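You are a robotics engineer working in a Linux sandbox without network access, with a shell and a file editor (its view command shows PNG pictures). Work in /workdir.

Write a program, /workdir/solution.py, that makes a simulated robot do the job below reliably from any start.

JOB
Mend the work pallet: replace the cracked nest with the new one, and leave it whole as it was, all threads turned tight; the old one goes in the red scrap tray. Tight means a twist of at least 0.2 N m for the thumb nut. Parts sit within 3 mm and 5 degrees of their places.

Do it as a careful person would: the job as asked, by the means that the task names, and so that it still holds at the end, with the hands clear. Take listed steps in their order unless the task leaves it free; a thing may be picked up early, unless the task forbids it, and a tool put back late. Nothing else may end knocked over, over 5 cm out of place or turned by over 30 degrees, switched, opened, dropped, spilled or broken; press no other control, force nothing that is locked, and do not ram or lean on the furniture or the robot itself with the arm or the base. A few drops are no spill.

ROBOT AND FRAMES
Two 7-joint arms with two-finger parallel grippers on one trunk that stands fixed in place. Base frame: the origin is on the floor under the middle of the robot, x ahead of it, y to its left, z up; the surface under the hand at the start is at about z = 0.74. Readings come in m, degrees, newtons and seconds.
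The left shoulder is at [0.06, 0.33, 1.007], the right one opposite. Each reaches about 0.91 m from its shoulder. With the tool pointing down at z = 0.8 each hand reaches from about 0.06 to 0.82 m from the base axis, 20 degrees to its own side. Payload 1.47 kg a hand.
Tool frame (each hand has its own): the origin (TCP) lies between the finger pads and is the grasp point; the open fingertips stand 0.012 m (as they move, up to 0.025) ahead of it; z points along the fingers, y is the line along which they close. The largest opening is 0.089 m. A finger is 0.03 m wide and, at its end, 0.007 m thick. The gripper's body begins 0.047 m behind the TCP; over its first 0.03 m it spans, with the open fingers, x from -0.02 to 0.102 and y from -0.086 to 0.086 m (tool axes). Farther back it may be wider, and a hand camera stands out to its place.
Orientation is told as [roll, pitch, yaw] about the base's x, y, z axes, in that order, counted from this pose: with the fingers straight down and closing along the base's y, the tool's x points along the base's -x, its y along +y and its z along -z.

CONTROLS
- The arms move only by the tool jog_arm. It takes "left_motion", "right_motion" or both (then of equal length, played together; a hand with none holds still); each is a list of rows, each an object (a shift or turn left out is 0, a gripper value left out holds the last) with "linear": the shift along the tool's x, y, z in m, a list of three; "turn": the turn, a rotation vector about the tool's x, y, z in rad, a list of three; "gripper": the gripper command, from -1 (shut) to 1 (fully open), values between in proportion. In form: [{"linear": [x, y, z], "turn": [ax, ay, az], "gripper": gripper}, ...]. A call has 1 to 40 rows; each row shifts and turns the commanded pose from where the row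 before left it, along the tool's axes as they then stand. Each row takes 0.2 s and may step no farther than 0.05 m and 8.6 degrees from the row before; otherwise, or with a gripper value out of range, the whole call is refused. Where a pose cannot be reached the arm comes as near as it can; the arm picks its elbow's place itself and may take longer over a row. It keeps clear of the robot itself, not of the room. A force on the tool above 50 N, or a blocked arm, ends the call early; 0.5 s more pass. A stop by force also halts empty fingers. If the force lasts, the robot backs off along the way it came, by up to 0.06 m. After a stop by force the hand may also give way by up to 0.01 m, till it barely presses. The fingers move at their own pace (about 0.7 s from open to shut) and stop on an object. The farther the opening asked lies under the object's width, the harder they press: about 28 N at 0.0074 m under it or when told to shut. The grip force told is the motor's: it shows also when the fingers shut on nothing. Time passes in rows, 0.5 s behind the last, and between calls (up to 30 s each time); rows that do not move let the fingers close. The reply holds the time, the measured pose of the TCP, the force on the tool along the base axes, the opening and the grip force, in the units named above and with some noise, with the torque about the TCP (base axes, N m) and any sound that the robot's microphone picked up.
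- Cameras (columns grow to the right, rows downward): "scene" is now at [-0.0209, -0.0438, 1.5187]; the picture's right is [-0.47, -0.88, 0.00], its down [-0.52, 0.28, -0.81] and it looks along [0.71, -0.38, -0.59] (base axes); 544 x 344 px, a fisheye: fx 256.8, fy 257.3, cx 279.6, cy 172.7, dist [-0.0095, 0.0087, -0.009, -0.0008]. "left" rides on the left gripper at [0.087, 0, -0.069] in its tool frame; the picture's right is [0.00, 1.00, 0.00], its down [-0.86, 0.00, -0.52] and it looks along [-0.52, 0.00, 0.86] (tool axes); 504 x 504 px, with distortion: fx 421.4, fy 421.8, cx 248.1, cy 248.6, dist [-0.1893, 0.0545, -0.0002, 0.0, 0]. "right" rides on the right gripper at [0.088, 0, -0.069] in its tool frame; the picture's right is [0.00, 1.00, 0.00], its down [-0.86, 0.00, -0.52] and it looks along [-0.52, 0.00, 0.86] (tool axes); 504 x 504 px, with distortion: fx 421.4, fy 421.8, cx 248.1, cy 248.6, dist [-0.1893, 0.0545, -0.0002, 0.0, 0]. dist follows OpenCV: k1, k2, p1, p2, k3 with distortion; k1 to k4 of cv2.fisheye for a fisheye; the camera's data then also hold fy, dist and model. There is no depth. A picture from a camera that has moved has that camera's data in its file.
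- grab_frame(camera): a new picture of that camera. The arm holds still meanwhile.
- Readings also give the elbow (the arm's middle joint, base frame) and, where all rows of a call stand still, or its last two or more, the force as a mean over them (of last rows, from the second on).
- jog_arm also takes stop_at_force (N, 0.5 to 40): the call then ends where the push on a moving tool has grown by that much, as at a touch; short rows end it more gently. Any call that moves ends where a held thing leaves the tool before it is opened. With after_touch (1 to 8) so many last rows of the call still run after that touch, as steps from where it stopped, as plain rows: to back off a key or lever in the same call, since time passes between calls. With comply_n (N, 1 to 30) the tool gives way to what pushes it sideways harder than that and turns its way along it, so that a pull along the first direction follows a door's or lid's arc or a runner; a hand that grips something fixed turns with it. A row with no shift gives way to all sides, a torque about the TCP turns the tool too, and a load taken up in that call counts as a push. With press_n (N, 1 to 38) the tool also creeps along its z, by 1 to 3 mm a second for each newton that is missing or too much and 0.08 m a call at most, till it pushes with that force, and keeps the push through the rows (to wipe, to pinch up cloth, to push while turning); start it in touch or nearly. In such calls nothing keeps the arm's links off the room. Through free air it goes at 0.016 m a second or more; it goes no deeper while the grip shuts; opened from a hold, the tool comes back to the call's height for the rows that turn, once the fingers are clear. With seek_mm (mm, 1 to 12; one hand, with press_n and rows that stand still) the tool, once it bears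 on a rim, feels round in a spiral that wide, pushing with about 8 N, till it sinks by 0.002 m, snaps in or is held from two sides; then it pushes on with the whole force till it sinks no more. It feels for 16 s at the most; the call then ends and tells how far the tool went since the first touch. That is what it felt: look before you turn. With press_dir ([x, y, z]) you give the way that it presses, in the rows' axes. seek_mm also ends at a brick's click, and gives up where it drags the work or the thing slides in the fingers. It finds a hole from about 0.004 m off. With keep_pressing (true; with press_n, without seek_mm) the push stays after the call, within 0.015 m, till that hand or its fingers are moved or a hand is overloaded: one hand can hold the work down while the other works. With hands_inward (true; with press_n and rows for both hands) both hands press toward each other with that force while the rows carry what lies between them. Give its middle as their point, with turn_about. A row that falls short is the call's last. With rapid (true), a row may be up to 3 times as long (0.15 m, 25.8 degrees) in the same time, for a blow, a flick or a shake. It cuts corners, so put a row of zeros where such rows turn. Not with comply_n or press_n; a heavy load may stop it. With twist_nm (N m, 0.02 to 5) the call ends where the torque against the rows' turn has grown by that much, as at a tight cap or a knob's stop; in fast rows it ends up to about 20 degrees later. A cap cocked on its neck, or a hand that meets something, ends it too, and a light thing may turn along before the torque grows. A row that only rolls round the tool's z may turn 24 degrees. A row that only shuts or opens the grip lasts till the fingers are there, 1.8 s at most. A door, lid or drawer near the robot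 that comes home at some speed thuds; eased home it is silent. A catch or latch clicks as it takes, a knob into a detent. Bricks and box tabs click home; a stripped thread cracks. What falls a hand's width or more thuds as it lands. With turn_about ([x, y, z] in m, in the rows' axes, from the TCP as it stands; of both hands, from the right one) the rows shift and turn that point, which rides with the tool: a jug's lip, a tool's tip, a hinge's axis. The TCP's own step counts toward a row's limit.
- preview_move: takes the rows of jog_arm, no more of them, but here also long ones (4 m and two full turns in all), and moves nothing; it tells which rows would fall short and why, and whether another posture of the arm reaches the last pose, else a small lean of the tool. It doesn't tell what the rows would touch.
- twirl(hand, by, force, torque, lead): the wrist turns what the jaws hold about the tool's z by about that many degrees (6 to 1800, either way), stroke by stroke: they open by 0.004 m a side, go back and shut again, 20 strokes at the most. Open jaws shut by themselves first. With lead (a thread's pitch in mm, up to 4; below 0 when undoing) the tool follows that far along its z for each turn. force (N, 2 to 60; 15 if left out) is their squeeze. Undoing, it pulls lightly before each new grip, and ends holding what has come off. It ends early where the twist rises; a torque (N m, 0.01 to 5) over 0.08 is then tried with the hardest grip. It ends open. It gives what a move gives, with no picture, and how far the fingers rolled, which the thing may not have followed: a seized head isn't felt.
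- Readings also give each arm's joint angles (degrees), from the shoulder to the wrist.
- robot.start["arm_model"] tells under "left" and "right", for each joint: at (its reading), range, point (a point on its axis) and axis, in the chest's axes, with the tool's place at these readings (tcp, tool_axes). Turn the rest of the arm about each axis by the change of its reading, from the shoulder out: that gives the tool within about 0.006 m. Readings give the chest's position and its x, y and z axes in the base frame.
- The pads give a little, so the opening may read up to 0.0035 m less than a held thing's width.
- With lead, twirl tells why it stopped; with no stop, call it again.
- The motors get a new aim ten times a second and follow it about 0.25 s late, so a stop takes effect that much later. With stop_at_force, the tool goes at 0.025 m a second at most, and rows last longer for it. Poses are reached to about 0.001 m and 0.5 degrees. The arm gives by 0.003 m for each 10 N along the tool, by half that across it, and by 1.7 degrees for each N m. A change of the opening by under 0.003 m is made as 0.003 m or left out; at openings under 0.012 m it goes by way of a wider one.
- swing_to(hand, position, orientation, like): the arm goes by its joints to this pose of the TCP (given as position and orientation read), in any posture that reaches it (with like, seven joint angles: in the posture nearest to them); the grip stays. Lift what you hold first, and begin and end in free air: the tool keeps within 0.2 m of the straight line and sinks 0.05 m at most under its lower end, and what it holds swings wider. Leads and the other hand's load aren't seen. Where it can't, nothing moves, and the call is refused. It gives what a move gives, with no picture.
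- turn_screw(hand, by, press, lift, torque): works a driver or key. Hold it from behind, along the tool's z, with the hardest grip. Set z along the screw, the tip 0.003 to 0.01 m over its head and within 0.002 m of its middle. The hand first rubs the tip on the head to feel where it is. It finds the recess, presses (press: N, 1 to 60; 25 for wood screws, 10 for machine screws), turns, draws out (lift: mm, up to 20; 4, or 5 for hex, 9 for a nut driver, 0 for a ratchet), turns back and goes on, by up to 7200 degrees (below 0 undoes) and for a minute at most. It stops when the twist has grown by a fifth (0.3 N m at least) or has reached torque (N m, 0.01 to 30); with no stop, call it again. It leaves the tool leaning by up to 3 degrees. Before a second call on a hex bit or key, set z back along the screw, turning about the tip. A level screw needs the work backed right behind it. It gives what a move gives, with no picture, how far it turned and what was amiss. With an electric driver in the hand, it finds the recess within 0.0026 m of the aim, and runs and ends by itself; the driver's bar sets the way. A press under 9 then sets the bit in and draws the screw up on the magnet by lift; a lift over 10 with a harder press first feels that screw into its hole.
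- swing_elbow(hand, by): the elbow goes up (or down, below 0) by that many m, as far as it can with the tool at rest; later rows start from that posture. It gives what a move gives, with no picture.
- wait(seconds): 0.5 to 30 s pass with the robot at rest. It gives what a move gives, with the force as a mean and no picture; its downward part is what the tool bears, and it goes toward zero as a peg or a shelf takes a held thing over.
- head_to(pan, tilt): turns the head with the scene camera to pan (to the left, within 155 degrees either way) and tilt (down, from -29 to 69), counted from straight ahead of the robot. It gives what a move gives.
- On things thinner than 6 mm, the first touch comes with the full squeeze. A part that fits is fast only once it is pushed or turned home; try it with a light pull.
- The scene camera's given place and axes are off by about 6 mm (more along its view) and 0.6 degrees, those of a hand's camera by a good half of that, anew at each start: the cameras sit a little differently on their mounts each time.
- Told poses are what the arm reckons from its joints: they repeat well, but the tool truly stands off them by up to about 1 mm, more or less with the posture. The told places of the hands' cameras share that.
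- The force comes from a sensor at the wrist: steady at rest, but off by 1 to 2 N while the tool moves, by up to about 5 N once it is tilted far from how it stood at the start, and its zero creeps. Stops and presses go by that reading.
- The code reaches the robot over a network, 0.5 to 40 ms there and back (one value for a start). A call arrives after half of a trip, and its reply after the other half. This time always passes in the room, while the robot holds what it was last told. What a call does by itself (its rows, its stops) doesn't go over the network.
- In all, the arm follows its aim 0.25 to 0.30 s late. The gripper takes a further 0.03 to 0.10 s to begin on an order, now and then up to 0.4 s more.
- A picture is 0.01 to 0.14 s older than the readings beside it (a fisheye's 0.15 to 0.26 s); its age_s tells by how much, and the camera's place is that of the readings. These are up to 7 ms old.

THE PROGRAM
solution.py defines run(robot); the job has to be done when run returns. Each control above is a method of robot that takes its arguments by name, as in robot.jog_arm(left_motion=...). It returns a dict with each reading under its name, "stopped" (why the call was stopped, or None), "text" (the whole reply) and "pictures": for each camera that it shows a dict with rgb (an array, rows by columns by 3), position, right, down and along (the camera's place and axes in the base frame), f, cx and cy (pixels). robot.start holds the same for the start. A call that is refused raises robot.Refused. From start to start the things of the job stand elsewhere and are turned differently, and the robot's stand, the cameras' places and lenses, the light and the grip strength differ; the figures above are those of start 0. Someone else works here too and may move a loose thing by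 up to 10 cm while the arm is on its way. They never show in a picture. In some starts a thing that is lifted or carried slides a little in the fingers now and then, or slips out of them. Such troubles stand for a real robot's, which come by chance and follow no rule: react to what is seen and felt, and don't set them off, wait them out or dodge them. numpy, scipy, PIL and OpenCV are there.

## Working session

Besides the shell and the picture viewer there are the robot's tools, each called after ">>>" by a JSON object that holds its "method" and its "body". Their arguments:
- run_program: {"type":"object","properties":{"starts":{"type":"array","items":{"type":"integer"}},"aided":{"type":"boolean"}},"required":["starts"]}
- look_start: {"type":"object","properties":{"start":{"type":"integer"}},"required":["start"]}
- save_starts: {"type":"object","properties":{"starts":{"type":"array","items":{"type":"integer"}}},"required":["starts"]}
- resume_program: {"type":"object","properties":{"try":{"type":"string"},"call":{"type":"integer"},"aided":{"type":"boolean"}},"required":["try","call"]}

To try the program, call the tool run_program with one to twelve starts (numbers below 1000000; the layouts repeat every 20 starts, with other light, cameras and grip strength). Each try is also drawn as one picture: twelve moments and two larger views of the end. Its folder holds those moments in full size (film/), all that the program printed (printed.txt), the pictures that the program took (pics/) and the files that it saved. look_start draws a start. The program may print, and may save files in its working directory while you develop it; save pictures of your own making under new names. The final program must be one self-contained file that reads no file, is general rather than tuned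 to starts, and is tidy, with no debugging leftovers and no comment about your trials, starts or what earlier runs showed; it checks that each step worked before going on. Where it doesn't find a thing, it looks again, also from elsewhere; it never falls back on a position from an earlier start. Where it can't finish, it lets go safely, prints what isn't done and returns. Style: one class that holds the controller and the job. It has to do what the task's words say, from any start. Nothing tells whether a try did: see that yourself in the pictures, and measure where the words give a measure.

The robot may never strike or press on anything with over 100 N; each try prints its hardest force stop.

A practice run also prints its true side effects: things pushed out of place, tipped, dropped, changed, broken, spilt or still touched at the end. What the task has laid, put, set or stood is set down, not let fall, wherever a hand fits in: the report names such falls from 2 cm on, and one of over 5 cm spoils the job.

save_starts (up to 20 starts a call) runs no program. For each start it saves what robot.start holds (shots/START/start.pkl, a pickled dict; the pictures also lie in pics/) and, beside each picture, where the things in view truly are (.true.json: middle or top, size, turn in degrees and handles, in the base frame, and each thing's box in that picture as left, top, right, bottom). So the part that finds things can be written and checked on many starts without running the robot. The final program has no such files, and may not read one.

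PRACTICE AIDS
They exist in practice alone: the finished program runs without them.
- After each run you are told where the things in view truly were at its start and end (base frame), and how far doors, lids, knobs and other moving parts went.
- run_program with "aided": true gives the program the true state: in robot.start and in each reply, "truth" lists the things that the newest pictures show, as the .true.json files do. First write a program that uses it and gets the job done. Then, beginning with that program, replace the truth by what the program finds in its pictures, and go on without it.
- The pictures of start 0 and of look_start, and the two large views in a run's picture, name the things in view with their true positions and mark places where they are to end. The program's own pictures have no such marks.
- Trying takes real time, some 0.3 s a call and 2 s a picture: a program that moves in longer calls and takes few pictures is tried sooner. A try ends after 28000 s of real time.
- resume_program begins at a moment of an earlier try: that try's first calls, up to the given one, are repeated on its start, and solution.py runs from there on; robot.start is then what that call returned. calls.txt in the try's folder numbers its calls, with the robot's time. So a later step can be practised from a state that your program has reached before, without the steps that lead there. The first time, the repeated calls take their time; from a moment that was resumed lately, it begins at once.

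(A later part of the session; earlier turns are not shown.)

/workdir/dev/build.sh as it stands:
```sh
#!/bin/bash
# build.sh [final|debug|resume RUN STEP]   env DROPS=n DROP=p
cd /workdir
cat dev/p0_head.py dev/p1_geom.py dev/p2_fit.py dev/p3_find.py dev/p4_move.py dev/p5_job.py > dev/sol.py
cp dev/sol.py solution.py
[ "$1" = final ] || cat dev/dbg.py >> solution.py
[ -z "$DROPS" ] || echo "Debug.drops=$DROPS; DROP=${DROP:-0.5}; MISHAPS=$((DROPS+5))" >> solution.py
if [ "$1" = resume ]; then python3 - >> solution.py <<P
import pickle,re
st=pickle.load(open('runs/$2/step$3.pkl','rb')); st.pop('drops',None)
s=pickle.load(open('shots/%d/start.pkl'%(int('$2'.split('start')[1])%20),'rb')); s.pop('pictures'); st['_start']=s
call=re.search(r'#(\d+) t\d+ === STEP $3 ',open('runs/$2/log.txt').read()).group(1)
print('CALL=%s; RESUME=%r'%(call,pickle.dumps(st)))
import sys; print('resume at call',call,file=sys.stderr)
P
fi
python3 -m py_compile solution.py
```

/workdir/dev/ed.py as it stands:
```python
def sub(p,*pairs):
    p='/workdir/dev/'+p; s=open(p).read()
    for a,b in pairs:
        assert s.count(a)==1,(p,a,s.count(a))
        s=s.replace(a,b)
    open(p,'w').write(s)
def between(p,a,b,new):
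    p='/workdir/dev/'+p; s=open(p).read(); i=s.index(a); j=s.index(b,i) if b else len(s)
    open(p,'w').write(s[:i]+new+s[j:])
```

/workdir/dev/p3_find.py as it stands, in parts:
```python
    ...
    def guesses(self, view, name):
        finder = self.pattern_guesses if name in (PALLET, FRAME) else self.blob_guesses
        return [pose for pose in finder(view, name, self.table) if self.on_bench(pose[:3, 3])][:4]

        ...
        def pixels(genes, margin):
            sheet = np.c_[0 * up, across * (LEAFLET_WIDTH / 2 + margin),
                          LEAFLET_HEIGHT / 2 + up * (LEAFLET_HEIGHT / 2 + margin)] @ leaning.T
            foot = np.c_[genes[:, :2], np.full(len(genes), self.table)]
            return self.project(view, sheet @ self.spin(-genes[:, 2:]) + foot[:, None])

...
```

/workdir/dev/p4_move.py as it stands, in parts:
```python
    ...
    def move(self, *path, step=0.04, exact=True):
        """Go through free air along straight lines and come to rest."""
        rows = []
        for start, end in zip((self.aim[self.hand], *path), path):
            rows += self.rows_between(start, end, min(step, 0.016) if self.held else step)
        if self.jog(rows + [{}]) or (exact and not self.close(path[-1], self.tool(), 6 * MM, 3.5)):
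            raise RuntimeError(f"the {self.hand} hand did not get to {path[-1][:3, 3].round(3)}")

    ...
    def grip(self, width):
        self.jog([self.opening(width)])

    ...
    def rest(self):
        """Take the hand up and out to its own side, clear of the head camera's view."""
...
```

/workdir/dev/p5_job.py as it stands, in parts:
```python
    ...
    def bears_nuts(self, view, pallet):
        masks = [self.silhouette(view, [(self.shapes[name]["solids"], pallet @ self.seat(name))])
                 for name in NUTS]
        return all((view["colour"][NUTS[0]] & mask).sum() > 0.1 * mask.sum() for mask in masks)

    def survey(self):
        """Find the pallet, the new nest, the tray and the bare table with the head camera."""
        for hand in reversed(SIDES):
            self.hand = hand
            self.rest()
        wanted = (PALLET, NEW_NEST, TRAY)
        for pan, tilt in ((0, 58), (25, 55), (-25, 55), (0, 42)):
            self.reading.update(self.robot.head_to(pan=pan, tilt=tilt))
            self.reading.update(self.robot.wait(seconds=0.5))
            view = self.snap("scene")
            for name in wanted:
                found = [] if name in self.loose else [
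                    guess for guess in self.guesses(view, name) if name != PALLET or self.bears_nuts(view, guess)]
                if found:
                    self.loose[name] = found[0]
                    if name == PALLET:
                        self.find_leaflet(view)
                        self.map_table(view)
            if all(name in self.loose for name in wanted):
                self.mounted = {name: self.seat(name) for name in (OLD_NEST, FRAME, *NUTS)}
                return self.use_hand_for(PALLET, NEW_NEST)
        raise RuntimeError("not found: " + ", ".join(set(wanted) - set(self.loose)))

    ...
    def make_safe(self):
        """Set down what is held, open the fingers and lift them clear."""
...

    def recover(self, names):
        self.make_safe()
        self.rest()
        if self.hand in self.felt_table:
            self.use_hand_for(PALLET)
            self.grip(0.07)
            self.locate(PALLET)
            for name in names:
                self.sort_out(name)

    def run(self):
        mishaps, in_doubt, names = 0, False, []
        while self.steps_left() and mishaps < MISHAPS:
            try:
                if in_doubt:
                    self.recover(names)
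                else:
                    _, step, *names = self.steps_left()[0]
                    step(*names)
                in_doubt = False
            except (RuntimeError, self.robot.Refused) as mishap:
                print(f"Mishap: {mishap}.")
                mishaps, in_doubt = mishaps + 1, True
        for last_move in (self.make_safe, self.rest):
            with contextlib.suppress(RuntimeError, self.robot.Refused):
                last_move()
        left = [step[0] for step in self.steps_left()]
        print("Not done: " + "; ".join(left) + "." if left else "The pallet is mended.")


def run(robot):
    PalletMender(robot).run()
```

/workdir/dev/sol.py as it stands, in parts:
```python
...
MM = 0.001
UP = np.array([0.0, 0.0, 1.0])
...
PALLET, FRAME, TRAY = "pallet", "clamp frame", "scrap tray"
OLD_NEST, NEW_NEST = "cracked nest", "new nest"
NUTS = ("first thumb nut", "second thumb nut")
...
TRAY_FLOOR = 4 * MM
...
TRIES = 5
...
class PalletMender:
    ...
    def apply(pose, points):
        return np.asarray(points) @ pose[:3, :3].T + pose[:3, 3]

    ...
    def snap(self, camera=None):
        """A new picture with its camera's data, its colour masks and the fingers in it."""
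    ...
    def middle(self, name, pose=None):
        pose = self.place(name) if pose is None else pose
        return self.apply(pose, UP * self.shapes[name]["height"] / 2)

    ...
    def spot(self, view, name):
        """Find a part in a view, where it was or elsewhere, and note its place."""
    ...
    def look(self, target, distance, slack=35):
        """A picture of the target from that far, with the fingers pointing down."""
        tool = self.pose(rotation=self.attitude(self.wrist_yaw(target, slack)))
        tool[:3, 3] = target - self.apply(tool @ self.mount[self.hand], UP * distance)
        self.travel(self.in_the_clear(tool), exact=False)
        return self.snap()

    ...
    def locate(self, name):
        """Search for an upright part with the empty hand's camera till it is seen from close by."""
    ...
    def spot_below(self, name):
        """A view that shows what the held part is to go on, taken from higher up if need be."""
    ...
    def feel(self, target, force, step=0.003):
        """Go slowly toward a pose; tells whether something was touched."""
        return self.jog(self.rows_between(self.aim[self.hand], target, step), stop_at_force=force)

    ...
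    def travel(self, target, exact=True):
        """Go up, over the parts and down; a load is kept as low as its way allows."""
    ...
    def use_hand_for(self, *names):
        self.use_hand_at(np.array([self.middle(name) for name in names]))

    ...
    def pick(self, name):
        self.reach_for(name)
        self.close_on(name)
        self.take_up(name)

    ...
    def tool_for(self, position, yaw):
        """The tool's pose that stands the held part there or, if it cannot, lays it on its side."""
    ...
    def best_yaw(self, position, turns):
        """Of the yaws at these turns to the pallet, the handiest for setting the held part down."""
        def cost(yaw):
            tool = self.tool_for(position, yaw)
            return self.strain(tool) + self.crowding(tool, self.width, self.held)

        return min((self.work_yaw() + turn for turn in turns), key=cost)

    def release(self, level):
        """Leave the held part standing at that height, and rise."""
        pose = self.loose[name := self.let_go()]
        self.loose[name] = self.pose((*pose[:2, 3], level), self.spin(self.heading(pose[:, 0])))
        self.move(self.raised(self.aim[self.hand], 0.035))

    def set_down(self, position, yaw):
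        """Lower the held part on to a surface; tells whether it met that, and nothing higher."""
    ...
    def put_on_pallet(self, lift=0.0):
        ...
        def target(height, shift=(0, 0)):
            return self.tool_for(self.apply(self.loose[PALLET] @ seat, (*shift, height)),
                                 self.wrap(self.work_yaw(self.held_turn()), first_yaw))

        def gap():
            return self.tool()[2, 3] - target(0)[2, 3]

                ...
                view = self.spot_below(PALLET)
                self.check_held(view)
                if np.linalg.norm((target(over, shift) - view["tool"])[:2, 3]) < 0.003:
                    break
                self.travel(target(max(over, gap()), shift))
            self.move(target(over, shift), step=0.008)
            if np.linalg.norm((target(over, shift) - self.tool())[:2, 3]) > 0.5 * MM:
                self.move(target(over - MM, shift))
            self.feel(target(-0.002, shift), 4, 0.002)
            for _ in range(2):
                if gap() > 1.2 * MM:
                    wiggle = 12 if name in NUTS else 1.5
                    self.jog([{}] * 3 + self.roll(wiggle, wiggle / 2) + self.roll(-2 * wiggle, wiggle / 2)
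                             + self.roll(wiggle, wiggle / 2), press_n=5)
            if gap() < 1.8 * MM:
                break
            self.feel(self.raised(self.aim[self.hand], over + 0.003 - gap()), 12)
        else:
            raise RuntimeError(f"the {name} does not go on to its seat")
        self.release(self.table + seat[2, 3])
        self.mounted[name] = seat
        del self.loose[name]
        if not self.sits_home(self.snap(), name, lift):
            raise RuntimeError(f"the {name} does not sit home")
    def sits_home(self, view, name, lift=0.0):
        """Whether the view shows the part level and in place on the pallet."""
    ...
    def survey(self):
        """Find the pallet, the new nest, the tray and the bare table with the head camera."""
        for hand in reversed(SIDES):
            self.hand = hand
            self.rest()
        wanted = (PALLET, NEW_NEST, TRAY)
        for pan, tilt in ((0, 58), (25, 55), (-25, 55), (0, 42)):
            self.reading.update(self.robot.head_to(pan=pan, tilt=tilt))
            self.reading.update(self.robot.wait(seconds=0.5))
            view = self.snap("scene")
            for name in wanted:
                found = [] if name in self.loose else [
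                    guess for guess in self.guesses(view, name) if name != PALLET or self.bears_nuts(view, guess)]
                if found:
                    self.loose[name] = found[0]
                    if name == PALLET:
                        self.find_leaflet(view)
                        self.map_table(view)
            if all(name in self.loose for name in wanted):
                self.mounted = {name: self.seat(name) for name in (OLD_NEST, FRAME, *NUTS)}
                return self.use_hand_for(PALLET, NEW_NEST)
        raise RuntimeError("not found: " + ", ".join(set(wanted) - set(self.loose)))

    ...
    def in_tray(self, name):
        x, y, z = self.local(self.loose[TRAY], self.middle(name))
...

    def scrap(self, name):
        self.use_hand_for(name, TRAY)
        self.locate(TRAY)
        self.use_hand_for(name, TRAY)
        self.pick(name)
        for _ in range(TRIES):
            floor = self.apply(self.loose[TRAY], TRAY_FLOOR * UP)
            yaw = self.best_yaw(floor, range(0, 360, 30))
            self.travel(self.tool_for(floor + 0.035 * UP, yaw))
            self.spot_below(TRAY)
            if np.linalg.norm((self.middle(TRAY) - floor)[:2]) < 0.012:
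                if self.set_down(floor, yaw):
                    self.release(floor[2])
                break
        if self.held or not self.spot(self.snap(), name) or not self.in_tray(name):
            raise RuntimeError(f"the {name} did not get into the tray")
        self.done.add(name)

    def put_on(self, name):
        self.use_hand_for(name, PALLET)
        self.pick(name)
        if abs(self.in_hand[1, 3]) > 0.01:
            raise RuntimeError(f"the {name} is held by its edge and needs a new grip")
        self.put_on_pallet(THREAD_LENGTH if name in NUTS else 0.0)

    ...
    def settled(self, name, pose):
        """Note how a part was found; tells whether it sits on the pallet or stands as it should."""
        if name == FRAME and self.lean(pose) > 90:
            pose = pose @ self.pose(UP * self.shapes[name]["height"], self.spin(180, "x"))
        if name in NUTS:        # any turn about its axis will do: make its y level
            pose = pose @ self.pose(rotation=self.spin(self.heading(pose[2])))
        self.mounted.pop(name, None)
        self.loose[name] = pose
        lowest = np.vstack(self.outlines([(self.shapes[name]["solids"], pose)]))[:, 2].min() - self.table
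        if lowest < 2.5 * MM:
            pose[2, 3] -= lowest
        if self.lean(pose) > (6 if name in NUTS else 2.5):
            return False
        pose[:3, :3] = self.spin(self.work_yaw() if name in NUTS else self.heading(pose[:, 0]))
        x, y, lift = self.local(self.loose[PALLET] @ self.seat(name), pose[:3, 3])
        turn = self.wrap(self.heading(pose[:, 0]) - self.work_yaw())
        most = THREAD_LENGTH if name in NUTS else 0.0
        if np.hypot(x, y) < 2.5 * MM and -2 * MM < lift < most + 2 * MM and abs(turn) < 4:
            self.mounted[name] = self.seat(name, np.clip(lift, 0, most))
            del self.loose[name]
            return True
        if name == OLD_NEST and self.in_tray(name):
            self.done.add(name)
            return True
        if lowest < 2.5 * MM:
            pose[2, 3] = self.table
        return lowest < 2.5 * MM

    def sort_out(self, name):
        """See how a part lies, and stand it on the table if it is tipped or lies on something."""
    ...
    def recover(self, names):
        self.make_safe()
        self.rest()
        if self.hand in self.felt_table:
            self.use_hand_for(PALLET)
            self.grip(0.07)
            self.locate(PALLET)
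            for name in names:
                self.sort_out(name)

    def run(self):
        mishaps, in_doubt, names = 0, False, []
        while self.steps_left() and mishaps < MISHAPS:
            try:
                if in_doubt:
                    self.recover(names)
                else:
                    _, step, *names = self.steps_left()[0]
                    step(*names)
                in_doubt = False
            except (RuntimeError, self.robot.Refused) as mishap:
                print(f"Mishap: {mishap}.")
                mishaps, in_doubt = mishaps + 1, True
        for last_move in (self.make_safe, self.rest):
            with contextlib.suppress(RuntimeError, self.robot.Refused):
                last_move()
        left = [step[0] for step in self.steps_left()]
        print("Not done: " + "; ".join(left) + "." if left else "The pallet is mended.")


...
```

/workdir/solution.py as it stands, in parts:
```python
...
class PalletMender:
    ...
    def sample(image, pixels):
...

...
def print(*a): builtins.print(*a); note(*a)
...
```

>>> {"method": "resume_program", "body": {"try": "023_start52", "call": 23, "aided": true}}

```text
start 52: the program ran to its end; ended at 86 s after 100 calls; force stops 0; side effects: none; picture: runs/025_start52/film.png
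truly, at the start (base frame, m): number four pallet middle [0.463, 0.13, 0.763], turned -76.0 degrees; new nest middle [0.44, -0.02, 0.755], turned -58.0 degrees; clamp frame middle [0.463, 0.13, 0.77], turned -76.0 degrees; thumb nut middle [0.45, 0.183, 0.787], turned -76.0 degrees; thumb nut middle [0.475, 0.078, 0.787], turned -76.0 degrees; cracked nest middle [0.463, 0.13, 0.775], turned -76.0 degrees; red scrap tray top [0.499, -0.173, 0.744], turned 85.0 degrees; red scrap tray middle [0.499, -0.173, 0.755], turned 85.0 degrees; pallet leaflet middle [0.771, -0.018, 0.873], turned -97.0 degrees
truly, at the end (base frame, m): number four pallet middle [0.463, 0.13, 0.763], turned -76.0 degrees; new nest middle [0.44, -0.02, 0.755], turned -58.0 degrees; clamp frame middle [0.463, 0.13, 0.77], turned -76.0 degrees; thumb nut middle [0.451, 0.182, 0.787], turned -46.0 degrees; thumb nut middle [0.476, 0.077, 0.787], turned -47.0 degrees; cracked nest middle [0.463, 0.13, 0.775], turned -76.0 degrees; red scrap tray top [0.499, -0.173, 0.744], turned 85.0 degrees; red scrap tray middle [0.499, -0.173, 0.755], turned 85.0 degrees; pallet leaflet middle [0.771, -0.018, 0.873], turned -97.0 degrees
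before [([0.45, 0.183], 0.775, -76.0, 0), ([0.475, 0.078], 0.775, -76.0, 0)]
[(-10, 1), (-7, 2), (-6, 4), (-6, 5), (-7, 7), (-5, 8), (-6, 10), (-6, 11), (-6, 13), (-3, 14), (-4, 16), (-4, 17), (-4, 19), (-3, 21), (1, 22), (-3, 23), (-3, 25), (-5, 26), (-4, 28), (-5, 29)]
before [([0.45, 0.182], 0.775, -76.0, 0), ([0.476, 0.077], 0.775, -47.0, 0)]
[(-8, 1), (-7, 3), (-6, 4), (-7, 6), (-5, 7), (-6, 9), (-6, 10), (-6, 12), (-5, 13), (-4, 15), (-4, 16), (-3, 18), (-4, 19), (-3, 21), (-3, 22), (-3, 24), (-3, 25), (-4, 27), (-4, 28), (-3, 30)]
```

```bash
cd /workdir/dev; cat > /tmp/e.py <<'E'
import sys; sys.path.insert(0,'/workdir/dev')
from ed import *
between('p5_job.py','    def scrap(self, name):','    def put_on(self, name):','''    def put_in_tray(self):
        for _ in range(TRIES):
            floor = self.apply(self.loose[TRAY], TRAY_FLOOR * UP)
            yaw = self.best_yaw(floor, range(0, 360, 30))
            self.travel(self.tool_for(floor + 0.035 * UP, yaw))
            self.spot_below(TRAY)
            if np.linalg.norm((self.middle(TRAY) - floor)[:2]) < 0.012 and self.set_down(floor, yaw):
                return self.release(floor[2])
        raise RuntimeError(f"the {self.held} could not be set down in the tray")

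    def scrap(self, name):
        self.use_hand_for(name, TRAY)
        self.locate(TRAY)
        if not self.in_tray(name):
            self.use_hand_for(name, TRAY)
            self.pick(name)
            self.put_in_tray()
            self.locate(TRAY)
            if not self.spot(self.snap(), name) or not self.in_tray(name):
                raise RuntimeError(f"the {name} is not seen in the tray")
        self.done.add(name)

''')
sub('p5_job.py',
('''            self.feel(target(-0.002, shift), 4, 0.002)
''','''            self.feel(target(-0.005, shift), 4, 0.002)
'''),
('''            if gap() < 1.8 * MM:
''','''            if -3 * MM < gap() < 1.8 * MM:
'''),
('''        wanted = (PALLET, NEW_NEST, TRAY)
''','''        wanted, self.loose = (PALLET, NEW_NEST, TRAY), {}
'''),
('(6 if name in NUTS else 2.5)','(15 if name in NUTS else 2.5)'),
('np.hypot(x, y) < 2.5 * MM and','np.hypot(x, y) < 3.5 * MM and'),
('''            for name in names:
                self.sort_out(name)
''','''            for name in names:
                self.sort_out(name)
        if NEW_NEST in self.mounted and FRAME in self.loose:
            self.use_hand_for(PALLET)
            if not self.sits_home(self.look(self.middle(PALLET), 0.22), NEW_NEST):
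                self.sort_out(NEW_NEST)
'''),
('except (RuntimeError, self.robot.Refused) as','except (RuntimeError, ValueError, self.robot.Refused) as'),
('suppress(RuntimeError, self.robot.Refused)','suppress(RuntimeError, ValueError, self.robot.Refused)'))
E
python3 /tmp/e.py; ./build.sh debug; python3 -m pyflakes sol.py; awk 'length>110' sol.py | wc -l;  awk 'length>110 {print length": "$0}' sol.py; grep -h "touch" ../runs/023_start5[2-5]/log.txt | sed 's/.*touch//' | tr -d '[]' | awk '{printf "%s ", $3}'
```

```text
3
111:             within, beyond = (self.sample(level, pixels(genes, side * reach * MM)[:, rim]) for side in (-1, 1))
112:         self.move(*[pose for before, pose in zip(path, path[1:]) if not np.allclose(before, pose)], exact=exact)
114:                     guess for guess in self.guesses(view, name) if name != PALLET or self.bears_nuts(view, guess)]
8.1 5.9 6.8 6.2 8. 6.5 3.8 1.5 6.4 6.4 8.3 5.3 6.1 6.4 8.2 5.8 4.8 7.6 6.1 7.9 5.9 6.7 7.3 8. 5.8 1.1 0.7 5.9 5.1 5.2 7.7 1.4 10.1 5.1 6.1 7.6 6.2 4.3 24.9 7.2 7.4 7.3 6.5 7.2 5.4 
python3.13: No module named pyflakes
```

```bash
cd /workdir/dev; cat > /tmp/e.py <<'E'
import sys; sys.path.insert(0,'/workdir/dev')
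from ed import *
between('p5_job.py','    def recover(self, names):','    def run(self):','''    def recover(self, names):
        """Clear the hand and find the pallet and the parts in question anew."""
        self.make_safe()
        self.rest()
        if not self.felt_table:
            return
        self.use_hand_for(PALLET)
        self.grip(0.07)
        self.locate(PALLET)
        for name in names:
            self.sort_out(name)
        if NEW_NEST in self.mounted and FRAME in self.loose:
            self.use_hand_for(PALLET)
            if not self.sits_home(self.look(self.middle(PALLET), 0.22), NEW_NEST):
                self.sort_out(NEW_NEST)

''')
sub('p5_job.py',('''                found = [] if name in self.loose else [
                    guess for guess in self.guesses(view, name) if name != PALLET or self.bears_nuts(view, guess)]
                if found:
''','''                found = [guess for guess in self.guesses(view, name)
                         if name != PALLET or self.bears_nuts(view, guess)]
                if found and name not in self.loose:
'''))
sub('p4_move.py',('''        self.move(*[pose for before, pose in zip(path, path[1:]) if not np.allclose(before, pose)], exact=exact)
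''','''        path = [pose for before, pose in zip(path, path[1:]) if not np.allclose(before, pose)]
        self.move(*path, exact=exact)
'''))
sub('p3_find.py',('''            within, beyond = (self.sample(level, pixels(genes, side * reach * MM)[:, rim]) for side in (-1, 1))
''','''            within, beyond = (self.sample(level, pixels(genes, side * reach * MM)[:, rim])
                              for side in (-1, 1))
'''))
E
python3 /tmp/e.py; ./build.sh final; cat > lint.py <<'E'
import re,ast
s=open('/workdir/solution.py').read(); t=ast.parse(s)
for n in ast.walk(t):
    if isinstance(n,ast.FunctionDef):
        if len(re.findall(r'\b'+n.name+r'\b',s))<2 and n.name!='__init__': print('unused',n.name)
        st={x.id for x in ast.walk(n) if isinstance(x,ast.Name) and isinstance(x.ctx,ast.Store)}|{a.arg for a in n.args.args}
        ld={x.id for x in ast.walk(n) if isinstance(x,ast.Name) and isinstance(x.ctx,ast.Load)}
        if st-ld-{'_'}: print(n.name,st-ld)
for c in set(re.findall(r'\b[A-Z][A-Z_]{2,}\b',s)):
    if len(re.findall(r'\b'+c+r'\b',s))<2: print('once',c)
print(len(s.splitlines()))
E
python3 lint.py
```

```text
once INTER_LINEAR
once BORDER_CONSTANT
once TCP
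once BORDER_REPLICATE
1562
```

>>> {"method": "run_program", "body": {"starts": [100,101,102,103,104,105,106,107,108,109,110,111]}}

```text
start 100: the program ran to its end; ended at 777 s after 450 calls; force stops 0; side effects: none; picture: runs/026_start100/film.png
truly, at the start (base frame, m): number four pallet middle [0.484, -0.024, 0.763], turned -112.0 degrees; new nest middle [0.665, 0.176, 0.755], turned -10.0 degrees; clamp frame middle [0.484, -0.024, 0.77], turned -112.0 degrees; thumb nut middle [0.504, 0.026, 0.787], turned -112.0 degrees; thumb nut middle [0.464, -0.074, 0.787], turned -112.0 degrees; cracked nest middle [0.484, -0.024, 0.775], turned -112.0 degrees; red scrap tray top [0.51, -0.28, 0.744], turned -90.0 degrees; red scrap tray middle [0.51, -0.28, 0.755], turned -90.0 degrees; pallet leaflet middle [0.758, -0.145, 0.873], turned -100.0 degrees
truly, at the end (base frame, m): number four pallet middle [0.479, -0.019, 0.763], turned -118.0 degrees; new nest middle [0.479, -0.019, 0.775], turned -117.0 degrees; clamp frame middle [0.479, -0.018, 0.77], turned -117.0 degrees; thumb nut middle [0.504, 0.029, 0.787], turned -95.0 degrees; thumb nut middle [0.454, -0.067, 0.787], turned -101.0 degrees; cracked nest middle [0.51, -0.281, 0.759], turned -81.0 degrees; red scrap tray top [0.51, -0.28, 0.744], turned -90.0 degrees; red scrap tray middle [0.51, -0.28, 0.755], turned -90.0 degrees
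The first thumb nut is tight at 0.31 N m.
The second thumb nut is tight at 0.30 N m.
The pallet is mended.

start 101: the program ran to its end; ended at 768 s after 440 calls; force stops 0; side effects: none; picture: runs/026_start101/film.png
truly, at the start (base frame, m): number four pallet middle [0.407, -0.056, 0.763], turned -101.0 degrees; new nest middle [0.334, 0.229, 0.755], turned 27.0 degrees; clamp frame middle [0.407, -0.056, 0.77], turned -101.0 degrees; thumb nut middle [0.417, -0.003, 0.787], turned -101.0 degrees; thumb nut middle [0.397, -0.109, 0.787], turned -101.0 degrees; cracked nest middle [0.407, -0.056, 0.775], turned -101.0 degrees; red scrap tray top [0.51, -0.23, 0.744], turned -90.0 degrees; pallet leaflet middle [0.656, 0.091, 0.873], turned -110.0 degrees; red scrap tray middle [0.51, -0.23, 0.755], turned -90.0 degrees
truly, at the end (base frame, m): number four pallet middle [0.406, -0.052, 0.763], turned -104.0 degrees; new nest middle [0.406, -0.052, 0.775], turned -104.0 degrees; clamp frame middle [0.406, -0.051, 0.77], turned -103.0 degrees; thumb nut middle [0.419, 0.001, 0.787], turned 156.0 degrees; thumb nut middle [0.394, -0.104, 0.787], turned -48.0 degrees; cracked nest middle [0.51, -0.23, 0.759], turned -40.0 degrees; red scrap tray top [0.51, -0.23, 0.744], turned -90.0 degrees; red scrap tray middle [0.51, -0.23, 0.755], turned -90.0 degrees
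The first thumb nut is tight at 0.31 N m.
The second thumb nut is tight at 0.30 N m.
The pallet is mended.

start 102: the program ran to its end; ended at 776 s after 428 calls; force stops 0; side effects: none; picture: runs/026_start102/film.png
truly, at the start (base frame, m): number four pallet middle [0.455, 0.112, 0.763], turned -99.0 degrees; new nest middle [0.317, 0.356, 0.755], turned -54.0 degrees; clamp frame middle [0.455, 0.112, 0.77], turned -99.0 degrees; thumb nut middle [0.463, 0.166, 0.787], turned -99.0 degrees; thumb nut middle [0.446, 0.059, 0.787], turned -99.0 degrees; cracked nest middle [0.455, 0.112, 0.775], turned -99.0 degrees; red scrap tray top [0.46, -0.18, 0.744], turned -90.0 degrees; red scrap tray middle [0.46, -0.18, 0.755], turned -90.0 degrees; pallet leaflet middle [0.685, -0.058, 0.873], turned -80.0 degrees
truly, at the end (base frame, m): number four pallet middle [0.466, 0.116, 0.763], turned -95.0 degrees; new nest middle [0.466, 0.116, 0.775], turned -95.0 degrees; clamp frame middle [0.467, 0.116, 0.77], turned -95.0 degrees; thumb nut middle [0.47, 0.169, 0.787], turned -71.0 degrees; thumb nut middle [0.462, 0.062, 0.787], turned -110.0 degrees; cracked nest middle [0.463, -0.179, 0.759], turned -129.0 degrees; red scrap tray top [0.46, -0.18, 0.744], turned -90.0 degrees; red scrap tray middle [0.46, -0.18, 0.755], turned -90.0 degrees
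The first thumb nut is tight at 0.31 N m.
The second thumb nut is tight at 0.33 N m.
The pallet is mended.

start 103: the program ran to its end; ended at 868 s after 509 calls; force stops 0; side effects: none; picture: runs/026_start103/film.png
truly, at the start (base frame, m): number four pallet middle [0.526, -0.07, 0.763], turned -74.0 degrees; new nest middle [0.377, -0.06, 0.755], turned -54.0 degrees; clamp frame middle [0.526, -0.07, 0.77], turned -74.0 degrees; thumb nut middle [0.511, -0.018, 0.787], turned -74.0 degrees; thumb nut middle [0.541, -0.122, 0.787], turned -74.0 degrees; cracked nest middle [0.526, -0.07, 0.775], turned -74.0 degrees; red scrap tray top [0.51, -0.28, 0.744], turned -90.0 degrees; red scrap tray middle [0.51, -0.28, 0.755], turned -90.0 degrees; pallet leaflet middle [0.77, -0.058, 0.873], turned -108.0 degrees
truly, at the end (base frame, m): number four pallet middle [0.531, -0.074, 0.763], turned -75.0 degrees; new nest middle [0.531, -0.074, 0.775], turned -75.0 degrees; clamp frame middle [0.532, -0.075, 0.77], turned -75.0 degrees; thumb nut middle [0.517, -0.022, 0.787], turned -65.0 degrees; thumb nut middle [0.545, -0.126, 0.787], turned -54.0 degrees; cracked nest middle [0.513, -0.28, 0.759], turned -73.0 degrees; red scrap tray top [0.51, -0.28, 0.744], turned -90.0 degrees; red scrap tray middle [0.51, -0.28, 0.755], turned -90.0 degrees
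Mishap: the clamp frame slipped out of the fingers.
The first thumb nut is tight at 0.32 N m.
The second thumb nut is tight at 0.32 N m.
The pallet is mended.

start 104: the program ran to its end; ended at 773 s after 423 calls; force stops 0; side effects: none; picture: runs/026_start104/film.png
truly, at the start (base frame, m): number four pallet middle [0.442, 0.118, 0.763], turned -136.0 degrees; new nest middle [0.435, 0.286, 0.755], turned -72.0 degrees; clamp frame middle [0.442, 0.118, 0.77], turned -136.0 degrees; thumb nut middle [0.481, 0.155, 0.787], turned -136.0 degrees; thumb nut middle [0.403, 0.08, 0.787], turned -136.0 degrees; cracked nest middle [0.442, 0.118, 0.775], turned -136.0 degrees; red scrap tray top [0.506, -0.058, 0.744], turned 179.0 degrees; red scrap tray middle [0.506, -0.058, 0.755], turned 179.0 degrees; pallet leaflet middle [0.698, 0.163, 0.873], turned -90.0 degrees
truly, at the end (base frame, m): number four pallet middle [0.446, 0.122, 0.763], turned -140.0 degrees; new nest middle [0.446, 0.123, 0.775], turned -140.0 degrees; clamp frame middle [0.446, 0.123, 0.77], turned -139.0 degrees; thumb nut middle [0.487, 0.157, 0.787], turned 126.0 degrees; thumb nut middle [0.404, 0.087, 0.787], turned -118.0 degrees; cracked nest middle [0.508, -0.057, 0.759], turned -136.0 degrees; red scrap tray top [0.506, -0.058, 0.744], turned 179.0 degrees
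The first thumb nut is tight at 0.34 N m.
The second thumb nut is tight at 0.32 N m.
The pallet is mended.

start 105: the program ran to its end; ended at 831 s after 487 calls; force stops 0; side effects: none; picture: runs/026_start105/film.png
truly, at the start (base frame, m): number four pallet middle [0.488, 0.022, 0.763], turned -112.0 degrees; new nest middle [0.536, 0.227, 0.755], turned 24.0 degrees; clamp frame middle [0.488, 0.022, 0.77], turned -112.0 degrees; thumb nut middle [0.508, 0.072, 0.787], turned -112.0 degrees; thumb nut middle [0.468, -0.028, 0.787], turned -112.0 degrees; cracked nest middle [0.488, 0.022, 0.775], turned -112.0 degrees; red scrap tray top [0.56, -0.18, 0.744], turned -90.0 degrees; red scrap tray middle [0.56, -0.18, 0.755], turned -90.0 degrees; pallet leaflet middle [0.794, -0.023, 0.873], turned -105.0 degrees
truly, at the end (base frame, m): number four pallet middle [0.473, 0.029, 0.763], turned -104.0 degrees; new nest middle [0.473, 0.029, 0.775], turned 76.0 degrees; clamp frame middle [0.473, 0.029, 0.77], turned -104.0 degrees; thumb nut middle [0.487, 0.081, 0.787], turned -85.0 degrees; thumb nut middle [0.46, -0.024, 0.787], turned 4.0 degrees; cracked nest middle [0.561, -0.181, 0.759], turned -72.0 degrees; red scrap tray top [0.56, -0.18, 0.744], turned -90.0 degrees; red scrap tray middle [0.56, -0.18, 0.755], turned -90.0 degrees
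Mishap: the first thumb nut slipped out of the fingers.
The first thumb nut is tight at 0.31 N m.
The second thumb nut is tight at 0.33 N m.
The pallet is mended.

start 106: the program ran to its end; ended at 796 s after 443 calls; force stops 0; side effects: none; picture: runs/026_start106/film.png
truly, at the start (base frame, m): number four pallet middle [0.357, 0.031, 0.763], turned -100.0 degrees; new nest middle [0.508, 0.116, 0.755], turned 143.0 degrees; clamp frame middle [0.357, 0.031, 0.77], turned -100.0 degrees; thumb nut middle [0.367, 0.084, 0.787], turned -100.0 degrees; thumb nut middle [0.348, -0.022, 0.787], turned -100.0 degrees; cracked nest middle [0.357, 0.031, 0.775], turned -100.0 degrees; red scrap tray top [0.46, -0.23, 0.744], turned -90.0 degrees; pallet leaflet middle [0.714, 0.098, 0.873], turned -95.0 degrees; red scrap tray middle [0.46, -0.23, 0.755], turned -90.0 degrees
truly, at the end (base frame, m): number four pallet middle [0.354, 0.031, 0.763], turned -104.0 degrees; new nest middle [0.354, 0.03, 0.775], turned 76.0 degrees; clamp frame middle [0.354, 0.03, 0.77], turned -104.0 degrees; thumb nut middle [0.367, 0.083, 0.787], turned -176.0 degrees; thumb nut middle [0.34, -0.021, 0.787], turned -21.0 degrees; cracked nest middle [0.461, -0.23, 0.759], turned -70.0 degrees; red scrap tray top [0.46, -0.23, 0.744], turned -90.0 degrees; red scrap tray middle [0.46, -0.23, 0.755], turned -90.0 degrees
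The first thumb nut is tight at 0.32 N m.
The second thumb nut is tight at 0.29 N m.
The pallet is mended.

start 107: the program ran to its end; ended at 849 s after 469 calls; force stops 0; side effects: none; picture: runs/026_start107/film.png
truly, at the start (base frame, m): number four pallet middle [0.365, -0.091, 0.763], turned -84.0 degrees; new nest middle [0.463, 0.08, 0.755], turned 160.0 degrees; clamp frame middle [0.365, -0.091, 0.77], turned -84.0 degrees; thumb nut middle [0.359, -0.037, 0.787], turned -84.0 degrees; thumb nut middle [0.371, -0.145, 0.787], turned -84.0 degrees; cracked nest middle [0.365, -0.091, 0.775], turned -84.0 degrees; red scrap tray top [0.46, -0.28, 0.744], turned -90.0 degrees; red scrap tray middle [0.46, -0.28, 0.755], turned -90.0 degrees; pallet leaflet middle [0.677, -0.023, 0.873], turned -101.0 degrees
truly, at the end (base frame, m): number four pallet middle [0.347, -0.104, 0.763], turned -73.0 degrees; new nest middle [0.347, -0.104, 0.775], turned 107.0 degrees; clamp frame middle [0.348, -0.104, 0.77], turned -73.0 degrees; thumb nut middle [0.331, -0.052, 0.787], turned -177.0 degrees; thumb nut middle [0.363, -0.155, 0.787], turned -140.0 degrees; cracked nest middle [0.462, -0.281, 0.759], turned -83.0 degrees; red scrap tray top [0.46, -0.28, 0.744], turned -90.0 degrees; red scrap tray middle [0.46, -0.28, 0.755], turned -90.0 degrees
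Mishap: the clamp frame slipped out of the fingers.
The first thumb nut is tight at 0.31 N m.
The second thumb nut is tight at 0.33 N m.
The pallet is mended.

start 108: the program ran to its end; ended at 759 s after 429 calls; force stops 0; side effects: none; picture: runs/026_start108/film.png
truly, at the start (base frame, m): number four pallet middle [0.33, 0.121, 0.763], turned -100.0 degrees; new nest middle [0.442, 0.105, 0.755], turned -100.0 degrees; clamp frame middle [0.33, 0.121, 0.77], turned -100.0 degrees; thumb nut middle [0.339, 0.174, 0.787], turned -100.0 degrees; thumb nut middle [0.321, 0.068, 0.787], turned -100.0 degrees; cracked nest middle [0.33, 0.121, 0.775], turned -100.0 degrees; red scrap tray top [0.421, -0.089, 0.744], turned -180.0 degrees; red scrap tray middle [0.421, -0.089, 0.755], turned -180.0 degrees; pallet leaflet middle [0.687, 0.147, 0.873], turned -95.0 degrees
truly, at the end (base frame, m): number four pallet middle [0.342, 0.11, 0.763], turned -98.0 degrees; new nest middle [0.342, 0.11, 0.775], turned -98.0 degrees; clamp frame middle [0.342, 0.11, 0.77], turned -98.0 degrees; thumb nut middle [0.35, 0.164, 0.787], turned -77.0 degrees; thumb nut middle [0.335, 0.057, 0.787], turned 41.0 degrees; cracked nest middle [0.423, -0.089, 0.759], turned -129.0 degrees; red scrap tray top [0.421, -0.089, 0.744], turned -180.0 degrees
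The first thumb nut is tight at 0.32 N m.
The second thumb nut is tight at 0.31 N m.
The pallet is mended.

start 109: the program ran to its end; ended at 847 s after 490 calls; force stops 0; side effects: none; picture: runs/026_start109/film.png
truly, at the start (base frame, m): number four pallet middle [0.37, -0.023, 0.763], turned -103.0 degrees; new nest middle [0.505, 0.018, 0.755], turned 3.0 degrees; clamp frame middle [0.37, -0.023, 0.77], turned -103.0 degrees; thumb nut middle [0.381, 0.029, 0.787], turned -103.0 degrees; thumb nut middle [0.358, -0.076, 0.787], turned -103.0 degrees; cracked nest middle [0.37, -0.023, 0.775], turned -103.0 degrees; red scrap tray top [0.46, -0.28, 0.744], turned -90.0 degrees; red scrap tray middle [0.46, -0.28, 0.755], turned -90.0 degrees; pallet leaflet middle [0.676, 0.082, 0.873], turned -94.0 degrees
truly, at the end (base frame, m): number four pallet middle [0.389, -0.032, 0.763], turned -97.0 degrees; new nest middle [0.389, -0.032, 0.775], turned -97.0 degrees; clamp frame middle [0.39, -0.032, 0.77], turned -97.0 degrees; thumb nut middle [0.395, 0.022, 0.787], turned 161.0 degrees; thumb nut middle [0.382, -0.085, 0.787], turned -63.0 degrees; cracked nest middle [0.463, -0.28, 0.759], turned -102.0 degrees; red scrap tray top [0.46, -0.28, 0.744], turned -90.0 degrees; red scrap tray middle [0.46, -0.28, 0.755], turned -90.0 degrees
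Mishap: the first thumb nut slipped out of the fingers.
The first thumb nut is tight at 0.31 N m.
The second thumb nut is tight at 0.32 N m.
The pallet is mended.

start 110: the program ran to its end; ended at 661 s after 366 calls; force stops 0; side effects: none; picture: runs/026_start110/film.png
truly, at the start (base frame, m): number four pallet middle [0.572, -0.042, 0.763], turned -95.0 degrees; new nest middle [0.498, 0.248, 0.755], turned 144.0 degrees; clamp frame middle [0.572, -0.042, 0.77], turned -95.0 degrees; thumb nut middle [0.577, 0.012, 0.787], turned -95.0 degrees; thumb nut middle [0.567, -0.096, 0.787], turned -95.0 degrees; cracked nest middle [0.572, -0.042, 0.775], turned -95.0 degrees; red scrap tray top [0.56, -0.23, 0.744], turned -90.0 degrees; red scrap tray middle [0.56, -0.23, 0.755], turned -90.0 degrees; pallet leaflet middle [0.775, 0.103, 0.873], turned -82.0 degrees
truly, at the end (base frame, m): number four pallet middle [0.572, -0.04, 0.763], turned -95.0 degrees; new nest middle [0.498, 0.248, 0.755], turned 144.0 degrees; clamp frame middle [0.572, -0.04, 0.77], turned -95.0 degrees; thumb nut middle [0.506, -0.025, 0.752], turned 164.0 degrees; thumb nut middle [0.46, -0.013, 0.752], turned 34.0 degrees; cracked nest middle [0.572, -0.041, 0.775], turned -95.0 degrees; red scrap tray top [0.56, -0.23, 0.744], turned -90.0 degrees; red scrap tray middle [0.56, -0.23, 0.755], turned -90.0 degrees
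Mishap: the second thumb nut slipped out of the fingers.
Mishap: the fingers met something on the way to the second thumb nut.
Mishap: the fingers met something on the way to the second thumb nut.
Mishap: the fingers met something on the way to the second thumb nut.
Mishap: the fingers met something on the way to the second thumb nut.
Mishap: the fingers met something on the way to the second thumb nut.
Mishap: the fingers met something on the way to the second thumb nut.
Mishap: the fingers met something on the way to the second thumb nut.
Mishap: the fingers met something on the way to the second thumb nut.
Mishap: the fingers met something on the way to the second thumb nut.
Mishap: the fingers met something on the way to the second thumb nut.
Mishap: the fingers met something on the way to the second thumb nut.
Not done: take off the clamp frame; put the cracked nest in the scrap tray; fit the new nest; fit the clamp frame; screw the first thumb nut tight; screw the second thumb nut tight; check the pallet.

start 111: the program ran to its end; ended at 786 s after 428 calls; force stops 0; side effects: none; picture: runs/026_start111/film.png
truly, at the start (base frame, m): number four pallet middle [0.372, -0.024, 0.763], turned -120.0 degrees; new nest middle [0.544, 0.173, 0.755], turned 145.0 degrees; clamp frame middle [0.372, -0.024, 0.77], turned -120.0 degrees; thumb nut middle [0.399, 0.023, 0.787], turned -120.0 degrees; thumb nut middle [0.345, -0.071, 0.787], turned -120.0 degrees; cracked nest middle [0.372, -0.024, 0.775], turned -120.0 degrees; red scrap tray top [0.393, -0.208, 0.744], turned 100.0 degrees; pallet leaflet middle [0.721, -0.147, 0.873], turned -74.0 degrees; red scrap tray middle [0.393, -0.208, 0.755], turned 100.0 degrees
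truly, at the end (base frame, m): number four pallet middle [0.372, -0.017, 0.763], turned -116.0 degrees; new nest middle [0.371, -0.017, 0.775], turned 64.0 degrees; clamp frame middle [0.372, -0.017, 0.77], turned -116.0 degrees; thumb nut middle [0.396, 0.031, 0.787], turned -100.0 degrees; thumb nut middle [0.348, -0.065, 0.787], turned -102.0 degrees; cracked nest middle [0.396, -0.207, 0.759], turned -149.0 degrees; red scrap tray top [0.393, -0.208, 0.744], turned 100.0 degrees; red scrap tray middle [0.393, -0.208, 0.755], turned 100.0 degrees
The first thumb nut is tight at 0.32 N m.
The second thumb nut is tight at 0.31 N m.
The pallet is mended.
```

```bash
cd /workdir; ls runs/026_start110 runs/026_start110/film; cat runs/026_start110/printed.txt | head -40; wc -l dev/p*.py solution.py
```

```text
runs/026_start110:
calls.txt
film
film.png
pics
printed.txt
solution.py

runs/026_start110/film:
00_0s.png
01_24s.png
02_63s.png
03_85s.png
04_108s.png
05_161s.png
06_203s.png
07_289s.png
08_361s.png
09_451s.png
10_622s.png
11_661s.png
Mishap: the second thumb nut slipped out of the fingers.
Mishap: the fingers met something on the way to the second thumb nut.
Mishap: the fingers met something on the way to the second thumb nut.
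Mishap: the fingers met something on the way to the second thumb nut.
Mishap: the fingers met something on the way to the second thumb nut.
Mishap: the fingers met something on the way to the second thumb nut.
Mishap: the fingers met something on the way to the second thumb nut.
Mishap: the fingers met something on the way to the second thumb nut.
Mishap: the fingers met something on the way to the second thumb nut.
Mishap: the fingers met something on the way to the second thumb nut.
Mishap: the fingers met something on the way to the second thumb nut.
Mishap: the fingers met something on the way to the second thumb nut.
Not done: take off the clamp frame; put the cracked nest in the scrap tray; fit the new nest; fit the clamp frame; screw the first thumb nut tight; screw the second thumb nut tight; check the pallet.
    98 dev/p0_head.py
   145 dev/p1_geom.py
   191 dev/p2_fit.py
   375 dev/p3_find.py
   219 dev/p4_move.py
   534 dev/p5_job.py
  1562 solution.py
  3124 total
```

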